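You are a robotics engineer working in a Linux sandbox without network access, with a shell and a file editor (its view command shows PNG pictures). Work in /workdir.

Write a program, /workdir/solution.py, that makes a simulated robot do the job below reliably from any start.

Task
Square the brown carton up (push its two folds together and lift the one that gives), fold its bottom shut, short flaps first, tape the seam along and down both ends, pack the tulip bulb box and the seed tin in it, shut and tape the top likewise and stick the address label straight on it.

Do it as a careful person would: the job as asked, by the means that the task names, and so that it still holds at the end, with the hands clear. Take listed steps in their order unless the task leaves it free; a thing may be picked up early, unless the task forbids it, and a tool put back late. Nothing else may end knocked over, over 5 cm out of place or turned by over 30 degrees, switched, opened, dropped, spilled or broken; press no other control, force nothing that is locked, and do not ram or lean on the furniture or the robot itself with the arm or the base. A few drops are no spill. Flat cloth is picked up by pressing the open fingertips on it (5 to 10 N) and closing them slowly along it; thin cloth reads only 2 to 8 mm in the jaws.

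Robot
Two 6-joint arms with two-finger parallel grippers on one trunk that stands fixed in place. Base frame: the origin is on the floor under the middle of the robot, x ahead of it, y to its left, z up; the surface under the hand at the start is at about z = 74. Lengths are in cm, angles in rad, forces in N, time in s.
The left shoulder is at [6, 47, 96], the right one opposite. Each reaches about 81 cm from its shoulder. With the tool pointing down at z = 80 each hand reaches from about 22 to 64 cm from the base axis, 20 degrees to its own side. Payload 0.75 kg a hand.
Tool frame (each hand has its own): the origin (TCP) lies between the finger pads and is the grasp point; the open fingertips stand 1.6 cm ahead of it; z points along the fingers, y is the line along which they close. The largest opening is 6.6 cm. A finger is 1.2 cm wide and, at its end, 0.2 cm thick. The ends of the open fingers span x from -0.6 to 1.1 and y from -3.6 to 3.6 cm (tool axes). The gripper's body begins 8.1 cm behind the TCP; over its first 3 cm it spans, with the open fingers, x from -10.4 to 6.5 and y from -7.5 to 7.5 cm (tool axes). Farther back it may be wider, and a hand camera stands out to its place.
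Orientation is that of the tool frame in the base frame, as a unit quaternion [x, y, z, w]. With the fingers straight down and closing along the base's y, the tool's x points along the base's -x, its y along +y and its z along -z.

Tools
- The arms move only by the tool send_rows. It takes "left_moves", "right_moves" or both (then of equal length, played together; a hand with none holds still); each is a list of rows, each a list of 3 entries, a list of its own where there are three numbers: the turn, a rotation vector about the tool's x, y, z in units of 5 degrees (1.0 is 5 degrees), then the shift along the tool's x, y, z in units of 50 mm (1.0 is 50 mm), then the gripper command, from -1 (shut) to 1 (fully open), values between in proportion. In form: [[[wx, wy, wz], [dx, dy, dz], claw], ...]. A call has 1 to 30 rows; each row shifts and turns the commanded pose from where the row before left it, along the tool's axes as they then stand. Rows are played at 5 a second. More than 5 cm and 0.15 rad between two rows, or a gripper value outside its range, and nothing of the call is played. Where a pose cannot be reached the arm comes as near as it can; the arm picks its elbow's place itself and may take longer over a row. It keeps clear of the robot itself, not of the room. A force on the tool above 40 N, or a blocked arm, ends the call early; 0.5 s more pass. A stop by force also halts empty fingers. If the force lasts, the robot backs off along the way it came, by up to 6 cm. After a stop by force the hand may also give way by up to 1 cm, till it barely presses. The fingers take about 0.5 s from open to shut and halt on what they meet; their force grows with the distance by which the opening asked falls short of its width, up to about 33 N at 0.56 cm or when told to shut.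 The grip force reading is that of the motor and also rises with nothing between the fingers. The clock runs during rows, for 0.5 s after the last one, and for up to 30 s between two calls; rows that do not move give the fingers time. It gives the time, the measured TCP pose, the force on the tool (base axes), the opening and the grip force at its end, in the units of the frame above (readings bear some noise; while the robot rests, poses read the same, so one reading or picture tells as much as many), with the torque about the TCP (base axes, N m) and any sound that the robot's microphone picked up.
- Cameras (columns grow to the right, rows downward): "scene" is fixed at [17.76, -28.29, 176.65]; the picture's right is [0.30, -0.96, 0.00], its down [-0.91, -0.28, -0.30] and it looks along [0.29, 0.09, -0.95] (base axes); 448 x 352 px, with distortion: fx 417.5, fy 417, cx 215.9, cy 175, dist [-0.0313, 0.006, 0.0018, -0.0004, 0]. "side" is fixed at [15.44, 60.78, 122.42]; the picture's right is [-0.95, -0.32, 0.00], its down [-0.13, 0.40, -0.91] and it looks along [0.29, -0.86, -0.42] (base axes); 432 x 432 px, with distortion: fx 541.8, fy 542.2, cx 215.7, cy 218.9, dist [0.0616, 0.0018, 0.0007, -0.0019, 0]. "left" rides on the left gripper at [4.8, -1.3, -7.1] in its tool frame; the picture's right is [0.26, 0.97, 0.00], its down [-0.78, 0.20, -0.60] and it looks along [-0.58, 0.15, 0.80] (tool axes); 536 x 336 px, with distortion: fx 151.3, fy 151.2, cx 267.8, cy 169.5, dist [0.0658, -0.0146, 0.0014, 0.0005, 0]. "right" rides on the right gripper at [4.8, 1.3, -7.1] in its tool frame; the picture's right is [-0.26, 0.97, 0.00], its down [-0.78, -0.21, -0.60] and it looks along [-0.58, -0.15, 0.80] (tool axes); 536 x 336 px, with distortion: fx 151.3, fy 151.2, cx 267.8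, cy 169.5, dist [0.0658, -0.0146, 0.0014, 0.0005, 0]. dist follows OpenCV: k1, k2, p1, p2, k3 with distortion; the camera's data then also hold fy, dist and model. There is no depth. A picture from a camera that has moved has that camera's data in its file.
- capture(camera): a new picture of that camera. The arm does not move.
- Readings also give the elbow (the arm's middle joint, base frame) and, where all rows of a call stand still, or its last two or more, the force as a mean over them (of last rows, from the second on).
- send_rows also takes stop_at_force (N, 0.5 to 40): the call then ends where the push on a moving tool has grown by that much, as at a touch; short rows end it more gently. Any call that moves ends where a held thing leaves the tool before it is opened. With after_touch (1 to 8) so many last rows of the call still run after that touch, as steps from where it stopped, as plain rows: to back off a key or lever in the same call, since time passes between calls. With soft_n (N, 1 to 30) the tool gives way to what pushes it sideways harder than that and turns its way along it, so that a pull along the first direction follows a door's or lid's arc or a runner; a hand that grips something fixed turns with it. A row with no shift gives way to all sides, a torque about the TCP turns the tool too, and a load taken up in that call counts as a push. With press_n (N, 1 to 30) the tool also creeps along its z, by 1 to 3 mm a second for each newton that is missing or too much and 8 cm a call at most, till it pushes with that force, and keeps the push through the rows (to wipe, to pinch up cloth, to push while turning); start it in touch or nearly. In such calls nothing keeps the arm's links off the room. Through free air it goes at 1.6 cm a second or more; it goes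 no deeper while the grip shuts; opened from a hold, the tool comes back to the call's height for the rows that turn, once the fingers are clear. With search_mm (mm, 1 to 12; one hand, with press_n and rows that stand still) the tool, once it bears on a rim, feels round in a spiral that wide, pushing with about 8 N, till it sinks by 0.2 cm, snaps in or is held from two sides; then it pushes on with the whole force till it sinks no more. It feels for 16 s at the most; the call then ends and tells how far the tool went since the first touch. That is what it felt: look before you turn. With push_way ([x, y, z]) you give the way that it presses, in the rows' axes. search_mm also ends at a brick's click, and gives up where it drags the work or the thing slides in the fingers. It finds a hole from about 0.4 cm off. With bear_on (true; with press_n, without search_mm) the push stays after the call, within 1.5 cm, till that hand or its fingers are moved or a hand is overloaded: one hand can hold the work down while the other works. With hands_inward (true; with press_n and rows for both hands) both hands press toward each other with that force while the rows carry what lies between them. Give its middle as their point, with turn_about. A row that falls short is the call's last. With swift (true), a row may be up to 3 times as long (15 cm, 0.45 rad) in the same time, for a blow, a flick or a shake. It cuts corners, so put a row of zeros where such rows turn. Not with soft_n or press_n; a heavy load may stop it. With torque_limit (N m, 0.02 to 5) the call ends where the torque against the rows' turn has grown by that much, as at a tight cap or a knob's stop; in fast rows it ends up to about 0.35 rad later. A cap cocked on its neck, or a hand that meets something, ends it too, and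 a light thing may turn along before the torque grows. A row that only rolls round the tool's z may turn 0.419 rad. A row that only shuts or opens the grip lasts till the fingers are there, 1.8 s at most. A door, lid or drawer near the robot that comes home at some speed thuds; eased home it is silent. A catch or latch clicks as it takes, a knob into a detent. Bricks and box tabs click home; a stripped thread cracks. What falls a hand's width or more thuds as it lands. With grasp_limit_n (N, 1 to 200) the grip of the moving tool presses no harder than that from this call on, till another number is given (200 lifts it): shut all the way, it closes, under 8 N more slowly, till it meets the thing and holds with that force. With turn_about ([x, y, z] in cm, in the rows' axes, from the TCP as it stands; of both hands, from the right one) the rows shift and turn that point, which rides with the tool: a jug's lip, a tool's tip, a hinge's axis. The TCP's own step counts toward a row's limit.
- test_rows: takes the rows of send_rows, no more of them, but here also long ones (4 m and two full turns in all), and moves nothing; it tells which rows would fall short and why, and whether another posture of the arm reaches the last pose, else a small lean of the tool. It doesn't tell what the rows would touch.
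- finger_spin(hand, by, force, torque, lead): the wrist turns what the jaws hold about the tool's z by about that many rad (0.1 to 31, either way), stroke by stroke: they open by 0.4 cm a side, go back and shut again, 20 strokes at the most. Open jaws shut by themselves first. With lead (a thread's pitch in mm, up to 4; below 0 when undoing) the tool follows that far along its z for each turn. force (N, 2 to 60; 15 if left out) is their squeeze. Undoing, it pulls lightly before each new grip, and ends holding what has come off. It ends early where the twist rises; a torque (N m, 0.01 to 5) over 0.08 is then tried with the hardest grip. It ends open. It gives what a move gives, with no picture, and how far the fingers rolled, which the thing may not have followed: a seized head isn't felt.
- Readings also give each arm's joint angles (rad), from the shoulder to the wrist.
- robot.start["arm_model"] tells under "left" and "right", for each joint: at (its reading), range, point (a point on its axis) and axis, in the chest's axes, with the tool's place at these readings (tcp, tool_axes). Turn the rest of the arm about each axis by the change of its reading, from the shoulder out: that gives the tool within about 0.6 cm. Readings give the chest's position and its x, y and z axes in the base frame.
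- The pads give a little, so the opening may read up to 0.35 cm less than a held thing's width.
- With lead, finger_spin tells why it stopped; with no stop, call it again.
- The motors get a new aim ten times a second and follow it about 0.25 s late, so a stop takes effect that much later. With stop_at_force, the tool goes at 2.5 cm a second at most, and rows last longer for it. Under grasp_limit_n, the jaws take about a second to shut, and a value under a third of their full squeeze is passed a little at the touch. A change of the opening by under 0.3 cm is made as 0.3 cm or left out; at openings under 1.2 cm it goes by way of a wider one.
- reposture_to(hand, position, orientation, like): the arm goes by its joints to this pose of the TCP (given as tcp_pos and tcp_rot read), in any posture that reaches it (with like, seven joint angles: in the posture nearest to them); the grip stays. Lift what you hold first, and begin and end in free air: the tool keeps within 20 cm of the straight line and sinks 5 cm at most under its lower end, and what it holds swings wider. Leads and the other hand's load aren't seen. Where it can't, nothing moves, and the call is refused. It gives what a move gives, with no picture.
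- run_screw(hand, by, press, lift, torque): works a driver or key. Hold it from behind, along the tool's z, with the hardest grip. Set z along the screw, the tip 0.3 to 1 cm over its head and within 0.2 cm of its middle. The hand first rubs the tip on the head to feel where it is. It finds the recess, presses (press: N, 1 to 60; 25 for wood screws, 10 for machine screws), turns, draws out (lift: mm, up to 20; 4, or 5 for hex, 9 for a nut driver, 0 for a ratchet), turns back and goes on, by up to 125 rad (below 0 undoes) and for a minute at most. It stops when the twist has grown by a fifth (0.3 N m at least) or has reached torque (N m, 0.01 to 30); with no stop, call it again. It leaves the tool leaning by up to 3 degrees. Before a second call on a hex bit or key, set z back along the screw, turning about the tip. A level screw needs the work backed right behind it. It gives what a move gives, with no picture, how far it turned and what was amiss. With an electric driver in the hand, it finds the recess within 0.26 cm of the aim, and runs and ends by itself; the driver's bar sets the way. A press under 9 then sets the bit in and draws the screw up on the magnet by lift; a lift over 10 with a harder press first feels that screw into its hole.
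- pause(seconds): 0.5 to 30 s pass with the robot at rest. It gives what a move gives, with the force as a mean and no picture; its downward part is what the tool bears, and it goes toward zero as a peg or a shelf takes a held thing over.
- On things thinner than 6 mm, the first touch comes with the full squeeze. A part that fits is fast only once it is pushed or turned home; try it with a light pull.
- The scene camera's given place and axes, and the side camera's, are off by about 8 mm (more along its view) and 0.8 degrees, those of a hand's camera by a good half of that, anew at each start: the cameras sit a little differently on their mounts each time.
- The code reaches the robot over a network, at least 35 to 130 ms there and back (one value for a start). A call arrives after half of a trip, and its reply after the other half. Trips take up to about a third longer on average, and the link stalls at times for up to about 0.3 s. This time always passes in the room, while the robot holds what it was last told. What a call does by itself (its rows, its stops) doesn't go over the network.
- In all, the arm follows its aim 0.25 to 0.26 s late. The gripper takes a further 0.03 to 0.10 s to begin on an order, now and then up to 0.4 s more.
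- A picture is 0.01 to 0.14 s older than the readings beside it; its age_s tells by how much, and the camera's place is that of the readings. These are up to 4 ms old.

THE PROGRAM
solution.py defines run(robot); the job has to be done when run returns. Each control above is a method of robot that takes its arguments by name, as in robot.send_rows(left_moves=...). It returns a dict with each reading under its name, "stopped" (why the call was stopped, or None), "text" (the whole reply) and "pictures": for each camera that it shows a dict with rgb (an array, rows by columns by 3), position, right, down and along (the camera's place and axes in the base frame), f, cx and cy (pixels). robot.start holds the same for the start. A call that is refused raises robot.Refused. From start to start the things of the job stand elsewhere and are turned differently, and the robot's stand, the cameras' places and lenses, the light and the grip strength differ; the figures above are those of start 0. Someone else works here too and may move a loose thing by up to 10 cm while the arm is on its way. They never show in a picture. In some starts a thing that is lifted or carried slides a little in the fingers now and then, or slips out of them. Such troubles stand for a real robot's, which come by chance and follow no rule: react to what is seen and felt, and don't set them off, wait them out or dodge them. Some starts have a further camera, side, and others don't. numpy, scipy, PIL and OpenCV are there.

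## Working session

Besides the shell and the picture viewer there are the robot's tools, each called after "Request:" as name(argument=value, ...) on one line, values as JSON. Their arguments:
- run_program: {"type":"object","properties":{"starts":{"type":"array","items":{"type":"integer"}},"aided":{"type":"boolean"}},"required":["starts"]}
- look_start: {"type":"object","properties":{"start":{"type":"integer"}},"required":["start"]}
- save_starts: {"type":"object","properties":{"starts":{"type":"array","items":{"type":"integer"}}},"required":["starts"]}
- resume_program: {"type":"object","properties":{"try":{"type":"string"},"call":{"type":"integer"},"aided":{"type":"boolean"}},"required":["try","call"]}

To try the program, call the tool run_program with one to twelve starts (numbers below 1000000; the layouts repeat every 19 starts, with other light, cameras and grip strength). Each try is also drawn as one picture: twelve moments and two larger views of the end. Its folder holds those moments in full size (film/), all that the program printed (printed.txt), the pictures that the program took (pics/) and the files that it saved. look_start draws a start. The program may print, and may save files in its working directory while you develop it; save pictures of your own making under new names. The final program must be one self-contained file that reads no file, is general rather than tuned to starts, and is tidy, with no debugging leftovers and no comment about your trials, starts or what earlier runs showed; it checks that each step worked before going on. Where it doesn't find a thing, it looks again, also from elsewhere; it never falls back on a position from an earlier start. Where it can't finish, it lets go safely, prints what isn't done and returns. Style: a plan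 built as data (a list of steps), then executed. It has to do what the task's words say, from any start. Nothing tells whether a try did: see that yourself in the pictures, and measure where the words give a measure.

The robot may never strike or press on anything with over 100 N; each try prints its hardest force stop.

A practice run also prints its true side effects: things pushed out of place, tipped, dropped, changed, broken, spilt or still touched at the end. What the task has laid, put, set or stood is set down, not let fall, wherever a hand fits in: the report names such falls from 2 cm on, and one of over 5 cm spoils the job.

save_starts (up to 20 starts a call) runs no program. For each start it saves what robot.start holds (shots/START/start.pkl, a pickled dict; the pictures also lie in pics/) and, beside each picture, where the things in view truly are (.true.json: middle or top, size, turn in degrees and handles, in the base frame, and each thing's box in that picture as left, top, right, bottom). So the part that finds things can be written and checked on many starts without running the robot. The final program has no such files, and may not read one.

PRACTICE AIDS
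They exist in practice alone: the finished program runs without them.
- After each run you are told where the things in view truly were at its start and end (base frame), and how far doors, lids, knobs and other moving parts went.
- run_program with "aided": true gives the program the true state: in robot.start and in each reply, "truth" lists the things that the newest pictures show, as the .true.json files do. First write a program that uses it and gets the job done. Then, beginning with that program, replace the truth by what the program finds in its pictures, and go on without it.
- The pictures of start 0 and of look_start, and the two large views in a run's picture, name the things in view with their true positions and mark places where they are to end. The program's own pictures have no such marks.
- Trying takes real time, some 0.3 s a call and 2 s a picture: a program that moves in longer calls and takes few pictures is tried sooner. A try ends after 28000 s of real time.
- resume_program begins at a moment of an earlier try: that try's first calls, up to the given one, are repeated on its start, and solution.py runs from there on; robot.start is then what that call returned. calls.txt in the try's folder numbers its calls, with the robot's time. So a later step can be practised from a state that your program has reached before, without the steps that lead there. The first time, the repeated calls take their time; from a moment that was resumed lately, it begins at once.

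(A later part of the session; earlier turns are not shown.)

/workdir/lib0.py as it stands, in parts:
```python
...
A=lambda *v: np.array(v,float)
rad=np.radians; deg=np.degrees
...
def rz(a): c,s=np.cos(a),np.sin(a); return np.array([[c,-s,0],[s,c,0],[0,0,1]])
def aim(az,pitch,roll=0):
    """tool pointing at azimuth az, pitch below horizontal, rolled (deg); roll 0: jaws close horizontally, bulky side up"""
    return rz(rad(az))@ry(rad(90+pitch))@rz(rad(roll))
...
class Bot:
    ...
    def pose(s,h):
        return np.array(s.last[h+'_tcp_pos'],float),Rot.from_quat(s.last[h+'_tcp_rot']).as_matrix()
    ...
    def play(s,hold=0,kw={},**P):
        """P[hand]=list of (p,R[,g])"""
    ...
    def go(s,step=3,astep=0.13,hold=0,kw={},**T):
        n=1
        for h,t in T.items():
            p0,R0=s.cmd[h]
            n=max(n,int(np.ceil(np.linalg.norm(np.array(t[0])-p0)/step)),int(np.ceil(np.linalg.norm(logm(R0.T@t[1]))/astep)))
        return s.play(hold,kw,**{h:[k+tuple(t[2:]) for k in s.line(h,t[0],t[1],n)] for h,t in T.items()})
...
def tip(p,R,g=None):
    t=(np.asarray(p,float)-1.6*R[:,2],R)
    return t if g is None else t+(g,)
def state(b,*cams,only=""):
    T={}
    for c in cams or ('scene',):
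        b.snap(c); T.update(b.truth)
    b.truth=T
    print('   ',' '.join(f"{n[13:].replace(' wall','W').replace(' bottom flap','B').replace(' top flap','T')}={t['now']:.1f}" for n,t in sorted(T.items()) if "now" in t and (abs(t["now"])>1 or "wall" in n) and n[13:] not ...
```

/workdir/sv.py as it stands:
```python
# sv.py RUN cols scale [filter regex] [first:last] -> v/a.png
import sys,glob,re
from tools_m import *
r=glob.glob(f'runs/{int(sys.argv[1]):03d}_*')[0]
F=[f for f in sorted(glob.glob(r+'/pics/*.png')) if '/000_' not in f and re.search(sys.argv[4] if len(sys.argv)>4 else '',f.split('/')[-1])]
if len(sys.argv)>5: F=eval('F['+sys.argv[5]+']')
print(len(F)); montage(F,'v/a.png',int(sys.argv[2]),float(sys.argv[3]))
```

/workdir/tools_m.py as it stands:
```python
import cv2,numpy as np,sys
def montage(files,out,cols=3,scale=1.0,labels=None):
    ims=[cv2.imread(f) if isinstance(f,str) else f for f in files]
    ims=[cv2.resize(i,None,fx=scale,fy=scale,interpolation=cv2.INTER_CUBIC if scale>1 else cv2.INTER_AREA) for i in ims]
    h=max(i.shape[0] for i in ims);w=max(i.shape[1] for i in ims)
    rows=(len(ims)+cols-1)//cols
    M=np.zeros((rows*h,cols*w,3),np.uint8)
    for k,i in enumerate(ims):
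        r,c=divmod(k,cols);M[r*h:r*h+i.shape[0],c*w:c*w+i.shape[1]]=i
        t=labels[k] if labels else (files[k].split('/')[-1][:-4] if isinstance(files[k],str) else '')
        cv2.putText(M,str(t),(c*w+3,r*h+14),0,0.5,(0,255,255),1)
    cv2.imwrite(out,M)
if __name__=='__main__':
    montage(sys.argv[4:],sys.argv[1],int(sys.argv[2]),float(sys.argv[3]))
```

Request:
resume_program(try="008_start4", call=115, aided=true)

```text
start 4: the program ran to its end; ended at 208 s after 33 calls; force stops 0; side effects: order carton left is still touched; picture: runs/009_start4/film.png
truly, at the start (base frame, cm): brown carton middle [36.9, -9.4, 74.2], turned -96.0 degrees; tulip bulb box middle [34.3, 11.4, 77.5], turned -30.0 degrees; brown carton inside top [32.4, -8.9, 81.8], turned -96.0 degrees; seed tin middle [30.4, 23.0, 77.7], turned 141.0 degrees; address label middle [55.1, 17.2, 81.5], turned -88.0 degrees; brown carton left wall middle [37.2, -6.4, 74.8], turned to 2.0 degrees (shut 90.0, open 0.0); brown carton left bottom flap middle [28.8, -5.5, 74.8], turned to 0.0 degrees (shut 90.0, open 0.0); brown carton front bottom flap middle [28.0, -8.4, 74.2], turned to 0.0 degrees (shut 90.0, open 0.0); brown carton back wall middle [35.3, -24.3, 75.1], turned to 178.0 degrees (shut 90.0, open 0.0); brown carton left top flap middle [45.6, -7.3, 74.8], turned to 0.0 degrees (shut 90.0, open 0.0); brown carton back bottom flap middle [26.4, -23.3, 75.1], turned to 0.0 degrees (shut 90.0, open 0.0); brown carton front top flap middle [45.7, -10.3, 74.2], turned to 0.0 degrees (shut 90.0, open 0.0); brown carton right wall middle [35.0, -27.3, 74.4], turned to 2.0 degrees (shut 90.0, open 0.0); brown carton back top flap middle [44.1, -25.2,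 75.1], turned to 0.0 degrees (shut 90.0, open 0.0); brown carton right bottom flap middle [26.5, -26.4, 74.4], turned to -0.0 degrees (shut 90.0, open 0.0); label feeder middle [57.7, 17.3, 77.7], turned -88.0 degrees
truly, at the end (base frame, cm): brown carton middle [40.6, -12.6, 74.2], turned -89.0 degrees; tulip bulb box middle [42.6, 30.1, 77.5], turned -27.0 degrees; brown carton inside top [36.2, -12.7, 81.8], turned -89.0 degrees; seed tin middle [30.4, 23.0, 77.7], turned 141.0 degrees; address label middle [55.1, 17.2, 81.5], turned -88.0 degrees; brown carton left wall middle [40.6, -9.6, 74.8], turned to 2.0 degrees (shut 90.0, open 0.0); brown carton left bottom flap middle [32.1, -9.8, 74.8], turned to 0.1 degrees (shut 90.0, open 0.0); brown carton left top flap middle [49.0, -9.4, 74.8], turned to 0.3 degrees (shut 90.0, open 0.0); brown carton front bottom flap middle [31.7, -12.8, 74.2], turned to 0.0 degrees (shut 90.0, open 0.0); brown carton back wall middle [41.0, -27.6, 75.1], turned to 178.0 degrees (shut 90.0, open 0.0); brown carton front top flap middle [49.5, -12.4, 74.2], turned to 0.1 degrees (shut 90.0, open 0.0); brown carton right wall middle [41.0, -30.6, 74.4], turned to 2.0 degrees (shut 90.0, open 0.0); brown carton back bottom flap middle [32.1, -27.8, 75.1], turned to 0.1 degrees (shut 90.0, open 0.0); brown carton right bottom flap middle [32.5, -30.8, 74.4], turned to -0.1 degrees (shut 90.0, open 0.0); brown carton back top flap middle [49.8, -27.4, 75.1], turned to 0.1 degrees (shut 90.0, open 0.0); brown carton right top flap middle [49.5, -30.4, 74.4], turned to -0.1 degrees (shut 90.0, open 0.0)
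truly, parts that move: brown carton left wall turns from 90 (shut) to 0 (open) degrees: 2 at the start, 2 to 10.1 on the way, 2 at the end; brown carton left bottom flap turns from 90 (shut) to 0 (open) degrees: 0 at the start, 0 to 0.1 on the way, 0.1 at the end; brown carton front bottom flap turns from 90 (shut) to 0 (open) degrees: 0 at the start, 0 to 0 on the way, 0 at the end; brown carton back wall turns from 90 (shut) to 0 (open) degrees: 178 at the start, 169.9 to 178 on the way, 178 at the end; brown carton left top flap turns from 90 (shut) to 0 (open) degrees: 0 at the start, 0 to 0.4 on the way, 0.3 at the end; brown carton back bottom flap turns from 90 (shut) to 0 (open) degrees: 0 at the start, 0 to 0.1 on the way, 0.1 at the end; brown carton front top flap turns from 90 (shut) to 0 (open) degrees: 0 at the start, 0 to 0.1 on the way, 0.1 at the end; brown carton right wall turns from 90 (shut) to 0 (open) degrees: 2 at the start, 2 to 10.1 on the way, 2 at the end
] err [ 0.24 -1.19 -0.22] [-0.9  0.1 -2.6] F [4.8, -3.8, -3.7] w 6.6  
    leftW=10.1 [([40.8, -12.2, 74.7], -89.0, 3)] [36.3, -11.8, 82.4]
r t 146.9 cmd [ 39.6 -35.2  82.8] err [-0.55 -0.38 -0.48] [-0.8  0.8 -0.1] F [0.5, -0.4, -3.8] w 6.6  
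    leftW=2.0 [([40.6, -12.6, 74.2], -89.0, 0)] [36.2, -12.7, 81.8]
r t 148.7 cmd [ 39.6 -32.   86.7] err [-0.43 -0.39 -0.58] [-0.9  0.7 -0.1] F [-0.1, -0.6, -1.9] w 6.6  
    leftW=2.0 [([40.6, -12.6, 74.2], -89.0, 0)] [36.2, -12.7, 81.8]
r t 150.6 cmd [ 39.5 -27.6  89.2] err [-0.34 -0.38 -0.26] [-0.8  0.3 -0.1] F [-2.2, -1.7, -2.0] w 6.6  
    leftW=2.0 [([40.6, -12.6, 74.2], -89.0, 0)] [36.2, -12.7, 81.8]
r t 152.4 cmd [ 39.4 -22.7  90.1] err [-0.21 -0.38  0.1 ] [-0.5 -0.3 -0.1] F [-3.9, -2.9, -0.8] w 6.6  
    leftW=2.0 [([40.6, -12.6, 74.2], -89.0, 0)] [36.2, -12.7, 81.8]
r t 154.3 cmd [ 39.5 -27.6  89.2] err [-0.17  0.02 -0.27] [-0.9  0.4 -0.1] F [4.4, 3.5, -1.4] w 6.6  
    leftW=2.0 [([40.6, -12.6, 74.2], -89.0, 0)] [36.2, -12.7, 81.8]
r t 156.1 cmd [ 39.4 -22.7  90.1] err [-0.31 -0.22  0.23] [-0.5 -0.3 -0.1] F [-3.3, -3.3, 0.7] w 6.6  
    leftW=2.0 [([40.6, -12.6, 74.2], -89.0, 0)] [36.2, -12.7, 81.8]
r t 158.0 cmd [ 39.3 -17.7  89.2] err [-0.32 -0.33  0.14] [-0.6 -0.3 -0.1] F [-3.4, -3.7, -0.2] w 6.6  
    leftW=2.0 [([40.6, -12.6, 74.2], -89.0, 0)] [36.2, -12.7, 81.8]
r t 159.2 cmd [ 39.3 -15.4  88.2] err [-0.26 -0.37  0.06] [-0.6 -0.3 -0.1] F [-4.3, -3.8, -0.1] w 6.6  
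    leftW=2.0 [([40.6, -12.6, 74.2], -89.0, 0)] [36.2, -12.7, 81.8]
r t 160.5 cmd [ 39.3 -13.4  86.7] err [-0.25 -0.44 -0.05] [-0.9 -0.1 -0.2] F [-3.9, -3.9, -0.3] w 6.6  
    leftW=2.0 [([40.6, -12.6, 74.2], -89.0, 0)] [36.2, -12.7, 81.8]
r t 162.3 cmd [ 39.3 -17.7  89.2] err [-0.09  0.1  -0.74] [-1.1  0.1 -0.1] F [4.4, 4.5, -2.3] w 6.6  
    leftW=2.0 [([40.6, -12.6, 74.2], -89.0, 0)] [36.2, -12.7, 81.8]
r t 163.6 cmd [ 39.4 -20.2  89.9] err [-0.13  0.04 -0.63] [-1.2  0.4 -0.1] F [3.8, 4.0, -1.1] w 6.6  
    leftW=2.0 [([40.6, -12.6, 74.2], -89.0, 0)] [36.2, -12.7, 81.8]
r t 164.8 cmd [ 39.4 -22.7  90.1] err [-0.09  0.05 -0.58] [-1.1  0.3 -0.1] F [5.8, 4.3, -0.8] w 6.6  
    leftW=2.0 [([40.6, -12.6, 74.2], -89.0, 0)] [36.2, -12.7, 81.8]
r t 166.1 cmd [ 39.5 -25.2  89.9] err [-0.06 -0.07 -0.42] [-1.1  0.3 -0.1] F [4.2, 3.4, -1.6] w 6.6  
    leftW=2.0 [([40.6, -12.6, 74.2], -89.0, 0)] [36.2, -12.7, 81.8]
    leftW=2.0 [([40.6, -12.6, 74.2], -89.0, 0)] [36.2, -12.7, 81.8]
    leftW=2.0 [([40.6, -12.6, 74.2], -89.0, 0)] [36.2, -12.7, 81.8]
```

```bash
cd /workdir; cut -c1-150 runs/009*/printed.txt | head -22; python3 sv.py 9 6 0.7 side 1:13
```

```text
l t 145.4 cmd [40.3 -0.3 75.8] err [0.81 0.34 0.23] [-0.2 -0.1  0.8] F [-7.2, 11.7, 6.3] w 0.0  
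r t 145.4 cmd [ 39.7 -36.5  80.1] err [ 0.24 -1.19 -0.22] [-0.9  0.1 -2.6] F [4.8, -3.8, -3.7] w 6.6  
    leftW=10.1 [([40.8, -12.2, 74.7], -89.0, 3)] [36.3, -11.8, 82.4]
r t 146.9 cmd [ 39.6 -35.2  82.8] err [-0.55 -0.38 -0.48] [-0.8  0.8 -0.1] F [0.5, -0.4, -3.8] w 6.6  
    leftW=2.0 [([40.6, -12.6, 74.2], -89.0, 0)] [36.2, -12.7, 81.8]
r t 148.7 cmd [ 39.6 -32.   86.7] err [-0.43 -0.39 -0.58] [-0.9  0.7 -0.1] F [-0.1, -0.6, -1.9] w 6.6  
    leftW=2.0 [([40.6, -12.6, 74.2], -89.0, 0)] [36.2, -12.7, 81.8]
r t 150.6 cmd [ 39.5 -27.6  89.2] err [-0.34 -0.38 -0.26] [-0.8  0.3 -0.1] F [-2.2, -1.7, -2.0] w 6.6  
    leftW=2.0 [([40.6, -12.6, 74.2], -89.0, 0)] [36.2, -12.7, 81.8]
r t 152.4 cmd [ 39.4 -22.7  90.1] err [-0.21 -0.38  0.1 ] [-0.5 -0.3 -0.1] F [-3.9, -2.9, -0.8] w 6.6  
    leftW=2.0 [([40.6, -12.6, 74.2], -89.0, 0)] [36.2, -12.7, 81.8]
r t 154.3 cmd [ 39.5 -27.6  89.2] err [-0.17  0.02 -0.27] [-0.9  0.4 -0.1] F [4.4, 3.5, -1.4] w 6.6  
    leftW=2.0 [([40.6, -12.6, 74.2], -89.0, 0)] [36.2, -12.7, 81.8]
r t 156.1 cmd [ 39.4 -22.7  90.1] err [-0.31 -0.22  0.23] [-0.5 -0.3 -0.1] F [-3.3, -3.3, 0.7] w 6.6  
    leftW=2.0 [([40.6, -12.6, 74.2], -89.0, 0)] [36.2, -12.7, 81.8]
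r t 158.0 cmd [ 39.3 -17.7  89.2] err [-0.32 -0.33  0.14] [-0.6 -0.3 -0.1] F [-3.4, -3.7, -0.2] w 6.6  
    leftW=2.0 [([40.6, -12.6, 74.2], -89.0, 0)] [36.2, -12.7, 81.8]
r t 159.2 cmd [ 39.3 -15.4  88.2] err [-0.26 -0.37  0.06] [-0.6 -0.3 -0.1] F [-4.3, -3.8, -0.1] w 6.6  
    leftW=2.0 [([40.6, -12.6, 74.2], -89.0, 0)] [36.2, -12.7, 81.8]
r t 160.5 cmd [ 39.3 -13.4  86.7] err [-0.25 -0.44 -0.05] [-0.9 -0.1 -0.2] F [-3.9, -3.9, -0.3] w 6.6  
    leftW=2.0 [([40.6, -12.6, 74.2], -89.0, 0)] [36.2, -12.7, 81.8]
r t 162.3 cmd [ 39.3 -17.7  89.2] err [-0.09  0.1  -0.74] [-1.1  0.1 -0.1] F [4.4, 4.5, -2.3] w 6.6  
12
```

View /workdir/v/a.png

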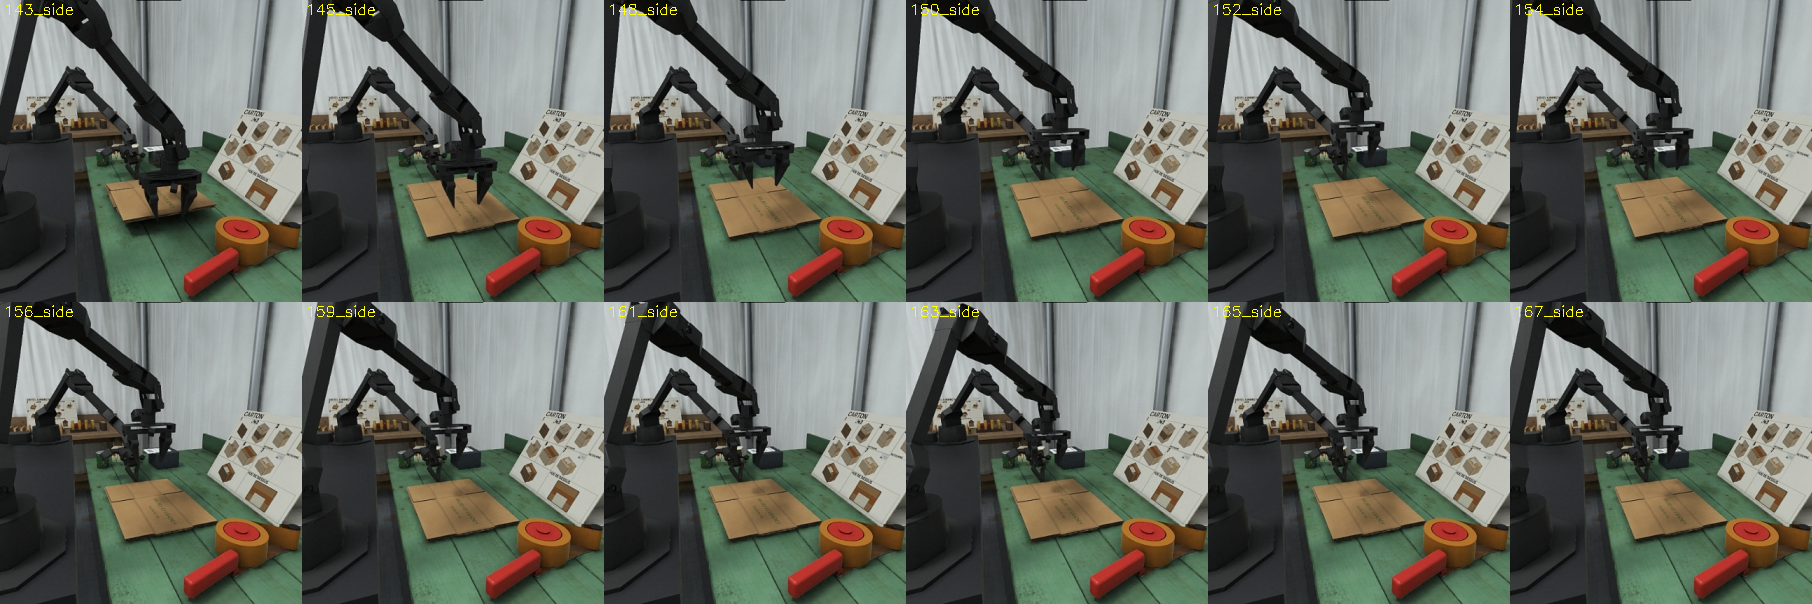

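```bash
cd /workdir; cat > body.py <<'E'
def run(robot):
    b=Bot(robot)
    d=rz(rad(-89))@X
    pl=b.pose('left')[0]; pr=b.pose('right')[0]
    b.cmd['left']=(A(38.4,-1.7,75.8),aim(-88,60,90)); b.cmd['right']=(A(39.6,-34.4,77.7),aim(92,90))
    RL=b.cmd['left'][1];RR=b.cmd['right'][1]
    H=pr-15*d; H[2]=74.2
    def arc(a,r,p): return tip(H+r*(d*np.cos(rad(a))+Z*np.sin(rad(a))),aim(92,p))
    b.go(left=(A(pl[0]-1,pl[1]-1,75.8),RL),right=arc(18,12.8,80),step=.5);state(b,'side')
    for a,r,p in ((30,13,65),(45,13,55),(60,13,50),(75,13,50),(90,13,50),(75,13,50),(60,13,50),(90,13,50),(110,13,50),(125,13,50),(110,13,50),(100,13,50),(90,13,50),(70,13,50)):
        b.go(right=arc(a,r,p),step=1);state(b,'side')
    robot.pause(seconds=10);state(b,'side')
    robot.pause(seconds=30);state(b,'side','scene')
E
cat lib0.py body.py > solution.py
```

```text
(no output)
```

Request:
resume_program(try="008_start4", call=115, aided=true)

```text
start 4: the program ran to its end; ended at 207 s after 35 calls; force stops 0; side effects: order carton right is still touched; order carton left is still touched; order carton right bottom is still touched; picture: runs/010_start4/film.png
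truly, at the start (base frame, cm): brown carton middle [36.9, -9.4, 74.2], turned -96.0 degrees; tulip bulb box middle [34.3, 11.4, 77.5], turned -30.0 degrees; brown carton inside top [32.4, -8.9, 81.8], turned -96.0 degrees; seed tin middle [30.4, 23.0, 77.7], turned 141.0 degrees; address label middle [55.1, 17.2, 81.5], turned -88.0 degrees; brown carton left wall middle [37.2, -6.4, 74.8], turned to 2.0 degrees (shut 90.0, open 0.0); brown carton left bottom flap middle [28.8, -5.5, 74.8], turned to 0.0 degrees (shut 90.0, open 0.0); brown carton front bottom flap middle [28.0, -8.4, 74.2], turned to 0.0 degrees (shut 90.0, open 0.0); brown carton back wall middle [35.3, -24.3, 75.1], turned to 178.0 degrees (shut 90.0, open 0.0); brown carton left top flap middle [45.6, -7.3, 74.8], turned to 0.0 degrees (shut 90.0, open 0.0); brown carton back bottom flap middle [26.4, -23.3, 75.1], turned to 0.0 degrees (shut 90.0, open 0.0); brown carton front top flap middle [45.7, -10.3, 74.2], turned to 0.0 degrees (shut 90.0, open 0.0); brown carton right wall middle [35.0, -27.3, 74.4], turned to 2.0 degrees (shut 90.0, open 0.0); brown carton back top flap middle [44.1, -25.2, 75.1], turned to 0.0 degrees (shut 90.0, open 0.0); brown carton right bottom flap middle [26.5, -26.4, 74.4], turned to -0.0 degrees (shut 90.0, open 0.0); label feeder middle [57.7, 17.3, 77.7], turned -88.0 degrees
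truly, at the end (base frame, cm): brown carton middle [40.4, -12.4, 78.4], turned -86.0 degrees; tulip bulb box middle [42.6, 30.1, 77.5], turned -27.0 degrees; brown carton inside top [35.7, -9.7, 85.4], turned -86.0 degrees; seed tin middle [30.4, 23.0, 77.7], turned 141.0 degrees; address label middle [55.1, 17.2, 81.5], turned -88.0 degrees; brown carton right wall middle [41.4, -26.1, 89.0], turned to 34.3 degrees (shut 90.0, open 0.0); brown carton right bottom flap middle [32.9, -26.7, 89.0], turned to 0.8 degrees (shut 90.0, open 0.0); brown carton left wall middle [40.0, -6.6, 80.8], turned to 34.3 degrees (shut 90.0, open 0.0); brown carton back wall middle [41.0, -20.2, 91.4], turned to 145.7 degrees (shut 90.0, open 0.0); brown carton right top flap middle [49.9, -25.5, 89.0], turned to -0.0 degrees (shut 90.0, open 0.0); brown carton left bottom flap middle [31.5, -7.2, 80.8], turned to 0.0 degrees (shut 90.0, open 0.0); brown carton back bottom flap middle [32.1, -20.9, 91.4], turned to 0.0 degrees (shut 90.0, open 0.0); brown carton left top flap middle [48.4, -6.0, 80.8], turned to 0.3 degrees (shut 90.0, open 0.0); brown carton back top flap middle [49.8, -19.6, 91.4], turned to 0.0 degrees (shut 90.0, open 0.0); brown carton front bottom flap middle [31.5, -13.1, 78.4], turned to 0.1 degrees (shut 90.0, open 0.0); brown carton front top flap middle [49.3, -11.8, 78.4], turned to 0.0 degrees (shut 90.0, open 0.0)
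truly, parts that move: brown carton left wall turns from 90 (shut) to 0 (open) degrees: 2 at the start, 2 to 59.1 on the way, 34.3 at the end; brown carton left bottom flap turns from 90 (shut) to 0 (open) degrees: 0 at the start, 0 to 0 on the way, 0 at the end; brown carton front bottom flap turns from 90 (shut) to 0 (open) degrees: 0 at the start, 0 to 0.1 on the way, 0.1 at the end; brown carton back wall turns from 90 (shut) to 0 (open) degrees: 178 at the start, 120.9 to 178 on the way, 145.7 at the end; brown carton left top flap turns from 90 (shut) to 0 (open) degrees: 0 at the start, 0 to 0.4 on the way, 0.3 at the end; brown carton back bottom flap turns from 90 (shut) to 0 (open) degrees: 0 at the start, 0 to 0 on the way, 0 at the end; brown carton front top flap turns from 90 (shut) to 0 (open) degrees: 0 at the start, 0 to 0 on the way, 0 at the end; brown carton right wall turns from 90 (shut) to 0 (open) degrees: 2 at the start, 2 to 59.1 on the way, 34.3 at the end
 [ 0.74 -2.14 -0.05] [-1.1 -0.5 -3. ] F [4.0, -11.7, 1.2] w 6.6  
    leftW=28.3 [([41.1, -11.8, 74.2], -89.0, 0)] [36.7, -11.9, 81.9]
r t 147.8 cmd [ 39.6 -32.8  84.7] err [ 0.54 -1.44  0.23] [-0.8 -0.3 -2.8] F [1.3, -8.3, 3.3] w 6.6  
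    leftW=46.5 [([41.1, -12.0, 74.2], -89.0, 0)] [36.6, -12.1, 81.9]
r t 149.2 cmd [ 39.6 -30.2  86.7] err [ 0.52 -1.51  0.08] [-0.4 -0.1 -3. ] F [0.3, -6.0, 3.5] w 6.6  
    leftW=59.1 [([41.1, -12.0, 74.2], -89.0, 0)] [36.6, -12.1, 81.9]
r t 150.7 cmd [ 39.5 -27.1  88. ] err [-0.33 -0.48 -0.26] [-0.3  0.6 -0.2] F [-1.1, -1.8, -1.4] w 6.6  
    leftW=44.5 [([40.2, -12.7, 77.8], -86.0, 20)] [35.6, -10.4, 85.0]
r t 152.1 cmd [ 39.5 -23.7  88.4] err [-0.38 -0.51 -0.07] [-0.6  0.2 -0.1] F [-1.6, -1.8, -0.3] w 6.6  
    leftW=39.3 [([40.2, -12.1, 79.3], -86.0, 29)] [35.5, -8.6, 86.0]
r t 153.6 cmd [ 39.5 -27.1  88. ] err [0.01 0.12 0.05] [-0.3 -0.2 -0.2] F [3.3, 1.5, -1.5] w 6.6  
    leftW=34.6 [([40.3, -12.4, 78.8], -86.0, 26)] [35.6, -9.4, 85.7]
r t 155.0 cmd [ 39.6 -30.2  86.7] err [0.13 0.06 0.6 ] [-0.1 -0.8 -0.2] F [0.6, 0.7, 1.7] w 6.6  
    leftW=34.4 [([40.3, -12.7, 77.8], -85.0, 20)] [35.7, -10.4, 85.0]
r t 157.0 cmd [ 39.5 -23.7  88.4] err [-0.22 -0.43 -0.05] [-0.4  0.3 -0.2] F [-2.4, -1.3, 0.3] w 6.6  
    leftW=39.2 [([40.4, -12.0, 79.3], -86.0, 30)] [35.7, -8.6, 86.0]
r t 158.7 cmd [ 39.4 -19.3  87.6] err [ 1.16 -2.1   0.44] [-0.5 -1.6 -1.3] F [-5.0, -13.9, 7.7] w 6.6  
    leftW=35.2 [([41.4, -10.7, 80.1], -86.0, 35)] [36.6, -6.6, 86.4]
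r t 160.1 cmd [ 39.3 -16.3  86.1] err [ 2.56 -4.63  0.31] [-1.5 -1.7 -3.5] F [-8.1, -30.5, 17.0] w 6.6  
    leftW=42.1 [([43.0, -9.7, 79.2], -88.0, 29)] [38.4, -6.2, 85.9]
r t 161.6 cmd [ 39.4 -19.3  87.6] err [ 1.28 -1.28 -0.06] [-0.5  0.  -3.1] F [4.6, -2.9, 1.7] w 6.6  
    leftW=36.8 [([42.5, -9.7, 79.9], -89.0, 33)] [37.9, -5.6, 86.3]
r t 162.8 cmd [ 39.4 -21.5  88.2] err [ 0.47 -0.33 -0.3 ] [-0.6 -0.1 -0.6] F [4.8, -1.2, -1.5] w 6.6  
    leftW=35.4 [([41.1, -10.9, 80.0], -86.0, 34)] [36.3, -6.9, 86.4]
r t 164.1 cmd [ 39.5 -23.7  88.4] err [ 0.09 -0.03 -0.35] [-0.4  0.3 -0.2] F [4.8, 1.9, -2.7] w 6.6  
    leftW=34.8 [([40.4, -11.8, 79.7], -85.0, 32)] [35.6, -8.1, 86.2]
r t 165.7 cmd [ 39.5 -28.2  87.6] err [ 0.08  0.13 -0.17] [-0.3  0.2 -0.2] F [5.6, 0.5, -3.0] w 6.6  
    leftW=34.3 [([40.4, -12.4, 78.4], -86.0, 24)] [35.7, -9.7, 85.4]
    leftW=34.3 [([40.4, -12.4, 78.4], -86.0, 24)] [35.7, -9.7, 85.4]
    leftW=34.3 [([40.4, -12.4, 78.4], -86.0, 24)] [35.7, -9.7, 85.4]
```

```bash
cd /workdir; cut -c1-150 runs/010*/printed.txt | head -8; python3 sv.py 10 6 0.6 side 1:13
```

```text
l t 145.0 cmd [39.8 -0.8 75.8] err [1.49 1.08 0.21] [ 0.3 -0.2  1.4] F [-8.4, 17.1, 8.6] w 0.0  
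r t 145.0 cmd [ 39.7 -35.1  79.7] err [ 0.61 -2.39 -0.29] [-1.3  0.2 -3.3] F [4.4, -11.6, -2.4] w 6.6  
    leftW=15.3 [([41.0, -12.0, 74.2], -89.0, 0)] [36.5, -12.0, 81.8]
r t 146.3 cmd [ 39.6 -34.6  82.2] err [ 0.74 -2.14 -0.05] [-1.1 -0.5 -3. ] F [4.0, -11.7, 1.2] w 6.6  
    leftW=28.3 [([41.1, -11.8, 74.2], -89.0, 0)] [36.7, -11.9, 81.9]
r t 147.8 cmd [ 39.6 -32.8  84.7] err [ 0.54 -1.44  0.23] [-0.8 -0.3 -2.8] F [1.3, -8.3, 3.3] w 6.6  
    leftW=46.5 [([41.1, -12.0, 74.2], -89.0, 0)] [36.6, -12.1, 81.9]
r t 149.2 cmd [ 39.6 -30.2  86.7] err [ 0.52 -1.51  0.08] [-0.4 -0.1 -3. ] F [0.3, -6.0, 3.5] w 6.6  
12
```

View /workdir/v/a.png

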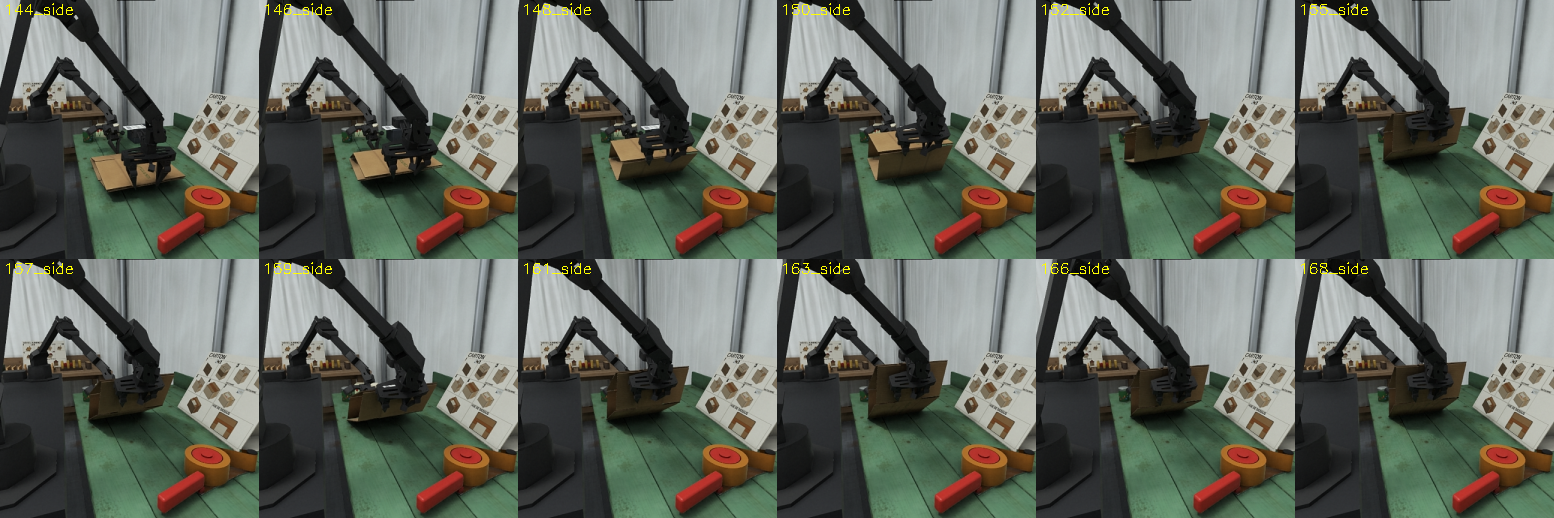

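```bash
cd /workdir; cat > body.py <<'E'
def run(robot):
    b=Bot(robot)
    d=rz(rad(-89))@X
    pl=b.pose('left')[0]; pr=b.pose('right')[0]
    b.cmd['left']=(A(38.4,-1.7,75.8),aim(-88,60,90)); b.cmd['right']=(A(39.6,-34.4,77.7),aim(92,90))
    RL=b.cmd['left'][1];RR=b.cmd['right'][1]
    H=pr-15*d; H[2]=74.2
    def arc(a,r,p): return tip(H+r*(d*np.cos(rad(a))+Z*np.sin(rad(a))),aim(92,p))
    b.go(left=(A(pl[0]-1,pl[1]-1,75.8),RL),right=arc(18,12.8,80),step=.5);state(b,'side')
    b.quiet=True
    for a,r,p in ((30,13,75),(45,13,72),(60,13.3,75)):
        b.go(right=arc(a,r,p),step=1);state(b,'side')
    b.quiet=False
    t=b.pose('left')[0]+1.6*RL[:,2]-.5*Z+.3*d; t[2]=75
    b.play(left=[tip(t,aim(-88+15*k,60-35*k,90-90*k)) for k in np.linspace(0,1,16)]);state(b,'side')
    for a,r,p in ((75,13.5,82),(90,13.5,92),(105,13.5,97),(118,13.5,100),(105,13.5,97),(90,13.5,92),(70,13.5,85)):
        b.go(right=arc(a,r,p),step=1);state(b,'side')
    robot.pause(seconds=30);state(b,'side','scene')
E
cat lib0.py body.py > solution.py
```

```text
(no output)
```

Request:
resume_program(try="008_start4", call=115, aided=true)

```text
start 4: the program ran to its end; ended at 194 s after 27 calls; force stops 0; side effects: order carton right is still touched; picture: runs/011_start4/film.png
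truly, at the start (base frame, cm): brown carton middle [36.9, -9.4, 74.2], turned -96.0 degrees; tulip bulb box middle [34.3, 11.4, 77.5], turned -30.0 degrees; brown carton inside top [32.4, -8.9, 81.8], turned -96.0 degrees; seed tin middle [30.4, 23.0, 77.7], turned 141.0 degrees; address label middle [55.1, 17.2, 81.5], turned -88.0 degrees; brown carton left wall middle [37.2, -6.4, 74.8], turned to 2.0 degrees (shut 90.0, open 0.0); brown carton left bottom flap middle [28.8, -5.5, 74.8], turned to 0.0 degrees (shut 90.0, open 0.0); brown carton front bottom flap middle [28.0, -8.4, 74.2], turned to 0.0 degrees (shut 90.0, open 0.0); brown carton back wall middle [35.3, -24.3, 75.1], turned to 178.0 degrees (shut 90.0, open 0.0); brown carton left top flap middle [45.6, -7.3, 74.8], turned to 0.0 degrees (shut 90.0, open 0.0); brown carton back bottom flap middle [26.4, -23.3, 75.1], turned to 0.0 degrees (shut 90.0, open 0.0); brown carton front top flap middle [45.7, -10.3, 74.2], turned to 0.0 degrees (shut 90.0, open 0.0); brown carton right wall middle [35.0, -27.3, 74.4], turned to 2.0 degrees (shut 90.0, open 0.0); brown carton back top flap middle [44.1, -25.2, 75.1], turned to 0.0 degrees (shut 90.0, open 0.0); brown carton right bottom flap middle [26.5, -26.4, 74.4], turned to -0.0 degrees (shut 90.0, open 0.0); label feeder middle [57.7, 17.3, 77.7], turned -88.0 degrees
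truly, at the end (base frame, cm): brown carton middle [41.4, -12.1, 74.2], turned -92.0 degrees; tulip bulb box middle [42.6, 30.1, 77.5], turned -27.0 degrees; seed tin middle [30.4, 23.0, 77.7], turned 141.0 degrees; address label middle [55.1, 17.2, 81.5], turned -88.0 degrees; brown carton left wall middle [41.7, -3.5, 81.7], turned to 74.0 degrees (shut 90.0, open 0.0); brown carton right wall middle [41.0, -24.8, 81.6], turned to 74.0 degrees (shut 90.0, open 0.0); brown carton left bottom flap middle [33.2, -3.2, 81.7], turned to 0.0 degrees (shut 90.0, open 0.0); brown carton left top flap middle [50.2, -3.8, 81.6], turned to 0.3 degrees (shut 90.0, open 0.0); brown carton right bottom flap middle [32.5, -24.5, 81.6], turned to -0.0 degrees (shut 90.0, open 0.0); brown carton back wall middle [41.3, -16.2, 89.0], turned to 106.0 degrees (shut 90.0, open 0.0); brown carton right top flap middle [49.5, -25.1, 81.5], turned to -0.0 degrees (shut 90.0, open 0.0); brown carton back bottom flap middle [32.5, -15.9, 89.1], turned to 0.0 degrees (shut 90.0, open 0.0); brown carton back top flap middle [50.2, -16.5, 88.9], turned to 0.0 degrees (shut 90.0, open 0.0); brown carton front bottom flap middle [32.5, -11.8, 74.3], turned to 0.0 degrees (shut 90.0, open 0.0); brown carton front top flap middle [50.2, -12.4, 74.2], turned to 1.4 degrees (shut 90.0, open 0.0); label feeder middle [57.7, 17.3, 77.7], turned -88.0 degrees
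truly, parts that move: brown carton left wall turns from 90 (shut) to 0 (open) degrees: 2 at the start, 2 to 111.9 on the way, 74 at the end; brown carton left bottom flap turns from 90 (shut) to 0 (open) degrees: 0 at the start, 0 to 0 on the way, 0 at the end; brown carton front bottom flap turns from 90 (shut) to 0 (open) degrees: 0 at the start, 0 to 0 on the way, 0 at the end; brown carton back wall turns from 90 (shut) to 0 (open) degrees: 178 at the start, 68.1 to 178 on the way, 106 at the end; brown carton left top flap turns from 90 (shut) to 0 (open) degrees: 0 at the start, 0 to 0.4 on the way, 0.3 at the end; brown carton back bottom flap turns from 90 (shut) to 0 (open) degrees: 0 at the start, 0 to 0 on the way, 0 at the end; brown carton front top flap turns from 90 (shut) to 0 (open) degrees: 0 at the start, 0 to 2.7 on the way, 1.4 at the end; brown carton right wall turns from 90 (shut) to 0 (open) degrees: 2 at the start, 2 to 111.9 on the way, 74 at the end
l t 145.0 cmd [39.8 -0.8 75.8] err [1.42 1.07 0.21] [ 0.2 -0.1  1.3] F [-8.1, 16.6, 8.2] w 0.0  
r t 145.0 cmd [ 39.7 -35.1  79.7] err [ 0.6  -2.34 -0.17] [-1.5  0.  -3.6] F [5.0, -11.5, -1.8] w 6.6  
    leftW=16.4 [([40.9, -12.0, 74.2], -89.0, 0)] [36.5, -12.1, 81.8]
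    leftW=27.0 [([40.9, -11.8, 74.2], -89.0, 0)] [36.5, -11.9, 81.9]
    leftW=39.8 [([41.0, -11.9, 74.2], -89.0, 0)] [36.5, -11.9, 81.9]
    leftW=55.3 [([41.0, -11.9, 74.2], -89.0, 0)] [36.5, -12.0, 81.9]
l t 153.1 cmd [41.   0.8 75.7] err [3.53 1.02 1.83] [-0.9 -3.2  2.5] F [2.7, 10.5, 16.8] w 0.0  
    leftW=59.3 [([42.0, -11.2, 74.8], -93.0, 3)] [37.5, -11.4, 82.5]
r t 154.5 cmd [ 39.5 -26.4  88.8] err [ 0.49 -1.31  0.59] [-0.3 -1.2 -2.5] F [-1.8, -4.6, 3.3] w 6.6  
    leftW=72.9 [([42.0, -11.2, 74.8], -93.0, 3)] [37.5, -11.4, 82.5]
r t 156.0 cmd [ 39.4 -22.6  89.3] err [ 0.43 -0.87  0.7 ] [-0.1 -1.1 -1.8] F [-1.5, -4.7, 3.9] w 6.6  
    leftW=89.3 [([41.8, -11.2, 74.9], -93.0, 4)] [37.3, -11.5, 82.5]
r t 157.4 cmd [ 39.4 -19.   88.8] err [ 0.67 -0.68  0.98] [ 0.4 -1.9 -1.2] F [-0.9, -2.1, 8.1] w 6.6  
    leftW=104.1 [([41.8, -11.2, 74.9], -93.0, 4)] [37.3, -11.5, 82.6]
r t 158.9 cmd [ 39.3 -16.1  87.7] err [ 1.43 -1.46  1.68] [-0.  -2.4 -2.9] F [-4.0, -9.3, 17.8] w 6.6  
    frontT=2.7 leftW=111.9 [([41.6, -11.5, 75.1], -91.0, 4)] [37.5, -11.8, 82.9]
r t 160.3 cmd [ 39.4 -19.   88.8] err [0.24 0.33 0.45] [-0.2 -1.4  0.1] F [5.6, 5.7, 8.1] w 6.6  
    frontT=1.2 leftW=109.0 [([41.2, -12.4, 74.2], -93.0, 0)] [36.8, -12.2, 81.8]
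r t 161.8 cmd [ 39.4 -22.6  89.3] err [0.06 0.36 0.65] [-0.2 -1.3  0.4] F [1.9, 2.6, 9.1] w 6.58  
    frontT=1.2 leftW=95.3 [([41.2, -12.4, 74.2], -93.0, 0)] [36.8, -12.2, 81.9]
r t 163.5 cmd [ 39.5 -27.4  88.5] err [ 0.45 -0.19  0.96] [-0.4 -1.4 -0.7] F [0.1, -1.4, 11.8] w 6.56  
    frontT=2.4 leftW=75.4 [([41.2, -12.4, 74.4], -93.0, 2)] [37.1, -12.2, 82.2]
    frontT=1.4 leftW=74.0 [([41.4, -12.1, 74.2], -92.0, 0)] [37.0, -11.9, 81.9]
```

```bash
cd /workdir
grep -n " 160\.\| 158\.9" runs/011*/calls.txt; cat > body.py <<'E'
def run(robot):
    b=Bot(robot)
    b.cmd['right']=(A(39.4,-19,88.8),aim(92,97)); b.cmd['left']=(A(41,.8,75.7),aim(-73,25))
    b.go(right=([39.4,-21,94],aim(92,97)),step=1);state(b,'side')
    b.go(left=([39,5,90],aim(-73,25)),right=([39.4,-32,94],aim(92,60)));state(b,'side')
    robot.pause(seconds=30);state(b,'side','scene')
E
cat lib0.py body.py > solution.py
```

```text
132:132 158.9 s send_rows
133:133 158.9 s capture
134:134 160.3 s send_rows
135:135 160.4 s capture
```

Request:
resume_program(try="011_start4", call=135, aided=true)

```text
start 4: the program ran to its end; ended at 195 s after 7 calls; force stops 0; side effects: none; picture: runs/012_start4/film.png
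truly, at the start (base frame, cm): brown carton middle [36.9, -9.4, 74.2], turned -96.0 degrees; tulip bulb box middle [34.3, 11.4, 77.5], turned -30.0 degrees; brown carton inside top [32.4, -8.9, 81.8], turned -96.0 degrees; seed tin middle [30.4, 23.0, 77.7], turned 141.0 degrees; address label middle [55.1, 17.2, 81.5], turned -88.0 degrees; brown carton left wall middle [37.2, -6.4, 74.8], turned to 2.0 degrees (shut 90.0, open 0.0); brown carton left bottom flap middle [28.8, -5.5, 74.8], turned to 0.0 degrees (shut 90.0, open 0.0); brown carton front bottom flap middle [28.0, -8.4, 74.2], turned to 0.0 degrees (shut 90.0, open 0.0); brown carton back wall middle [35.3, -24.3, 75.1], turned to 178.0 degrees (shut 90.0, open 0.0); brown carton left top flap middle [45.6, -7.3, 74.8], turned to 0.0 degrees (shut 90.0, open 0.0); brown carton back bottom flap middle [26.4, -23.3, 75.1], turned to 0.0 degrees (shut 90.0, open 0.0); brown carton front top flap middle [45.7, -10.3, 74.2], turned to 0.0 degrees (shut 90.0, open 0.0); brown carton right wall middle [35.0, -27.3, 74.4], turned to 2.0 degrees (shut 90.0, open 0.0); brown carton back top flap middle [44.1, -25.2, 75.1], turned to 0.0 degrees (shut 90.0, open 0.0); brown carton right bottom flap middle [26.5, -26.4, 74.4], turned to -0.0 degrees (shut 90.0, open 0.0); label feeder middle [57.7, 17.3, 77.7], turned -88.0 degrees
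truly, at the end (base frame, cm): brown carton middle [41.2, -11.4, 74.2], turned -92.0 degrees; tulip bulb box middle [42.6, 30.1, 77.5], turned -27.0 degrees; seed tin middle [30.4, 23.0, 77.7], turned 141.0 degrees; address label middle [55.1, 17.2, 81.5], turned -88.0 degrees; brown carton left bottom flap middle [32.9, -4.9, 80.5], turned to -0.0 degrees (shut 90.0, open 0.0); brown carton left wall middle [41.4, -5.1, 80.5], turned to 53.9 degrees (shut 90.0, open 0.0); brown carton back wall middle [40.9, -20.2, 86.7], turned to 126.1 degrees (shut 90.0, open 0.0); brown carton right wall middle [40.8, -26.4, 80.3], turned to 53.9 degrees (shut 90.0, open 0.0); brown carton back bottom flap middle [32.1, -19.9, 86.7], turned to 0.1 degrees (shut 90.0, open 0.0); brown carton right bottom flap middle [32.3, -26.2, 80.3], turned to -0.0 degrees (shut 90.0, open 0.0); brown carton back top flap middle [49.8, -20.4, 86.7], turned to 0.1 degrees (shut 90.0, open 0.0); brown carton left top flap middle [49.9, -5.4, 80.5], turned to 0.3 degrees (shut 90.0, open 0.0); brown carton right top flap middle [49.3, -26.7, 80.3], turned to -0.0 degrees (shut 90.0, open 0.0); brown carton front bottom flap middle [32.3, -11.1, 74.2], turned to 0.0 degrees (shut 90.0, open 0.0); brown carton front top flap middle [50.1, -11.6, 74.2], turned to 1.1 degrees (shut 90.0, open 0.0); label feeder middle [57.7, 17.3, 77.7], turned -88.0 degrees
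truly, parts that move: brown carton left wall turns from 90 (shut) to 0 (open) degrees: 2 at the start, 2 to 111.9 on the way, 53.9 at the end; brown carton left bottom flap turns from 90 (shut) to 0 (open) degrees: 0 at the start, 0 to 0 on the way, -0 at the end; brown carton front bottom flap turns from 90 (shut) to 0 (open) degrees: 0 at the start, 0 to 0 on the way, 0 at the end; brown carton back wall turns from 90 (shut) to 0 (open) degrees: 178 at the start, 68.1 to 178 on the way, 126.1 at the end; brown carton left top flap turns from 90 (shut) to 0 (open) degrees: 0 at the start, 0 to 0.4 on the way, 0.3 at the end; brown carton back bottom flap turns from 90 (shut) to 0 (open) degrees: 0 at the start, 0 to 0.1 on the way, 0.1 at the end; brown carton front top flap turns from 90 (shut) to 0 (open) degrees: 0 at the start, 0 to 2.7 on the way, 1.1 at the end; brown carton right wall turns from 90 (shut) to 0 (open) degrees: 2 at the start, 2 to 111.9 on the way, 53.9 at the end
r t 162.2 cmd [ 39.4 -21.   94. ] err [-0.33 -0.31 -0.94] [-1.6  0.6 -0.4] F [0.3, -0.8, -3.4] w 6.6  
    frontT=1.2 leftW=87.6 [([41.0, -11.6, 75.3], -93.0, 6)] [36.6, -10.5, 82.9]
l t 164.1 cmd [39.  5. 90.] err [ 0.33 -0.37 -0.48] [-0.5  0.2  0.1] F [3.0, -4.1, -3.0] w 0.0  
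r t 164.1 cmd [ 39.4 -32.   94. ] err [ 0.05 -0.1  -0.07] [-0.6 -0.1  0.1] F [4.7, 1.3, -1.4] w 6.6  
    frontT=1.1 leftW=53.9 [([41.2, -11.4, 74.2], -92.0, 0)] [36.7, -11.2, 81.8]
    frontT=1.1 leftW=53.9 [([41.2, -11.4, 74.2], -92.0, 0)] [36.7, -11.2, 81.8]
```

```bash
cd /workdir; tail -1 runs/012*/calls.txt; python3 sv.py 12 3 1 '' -3:
```

```text
142 194.9 s capture
3
```

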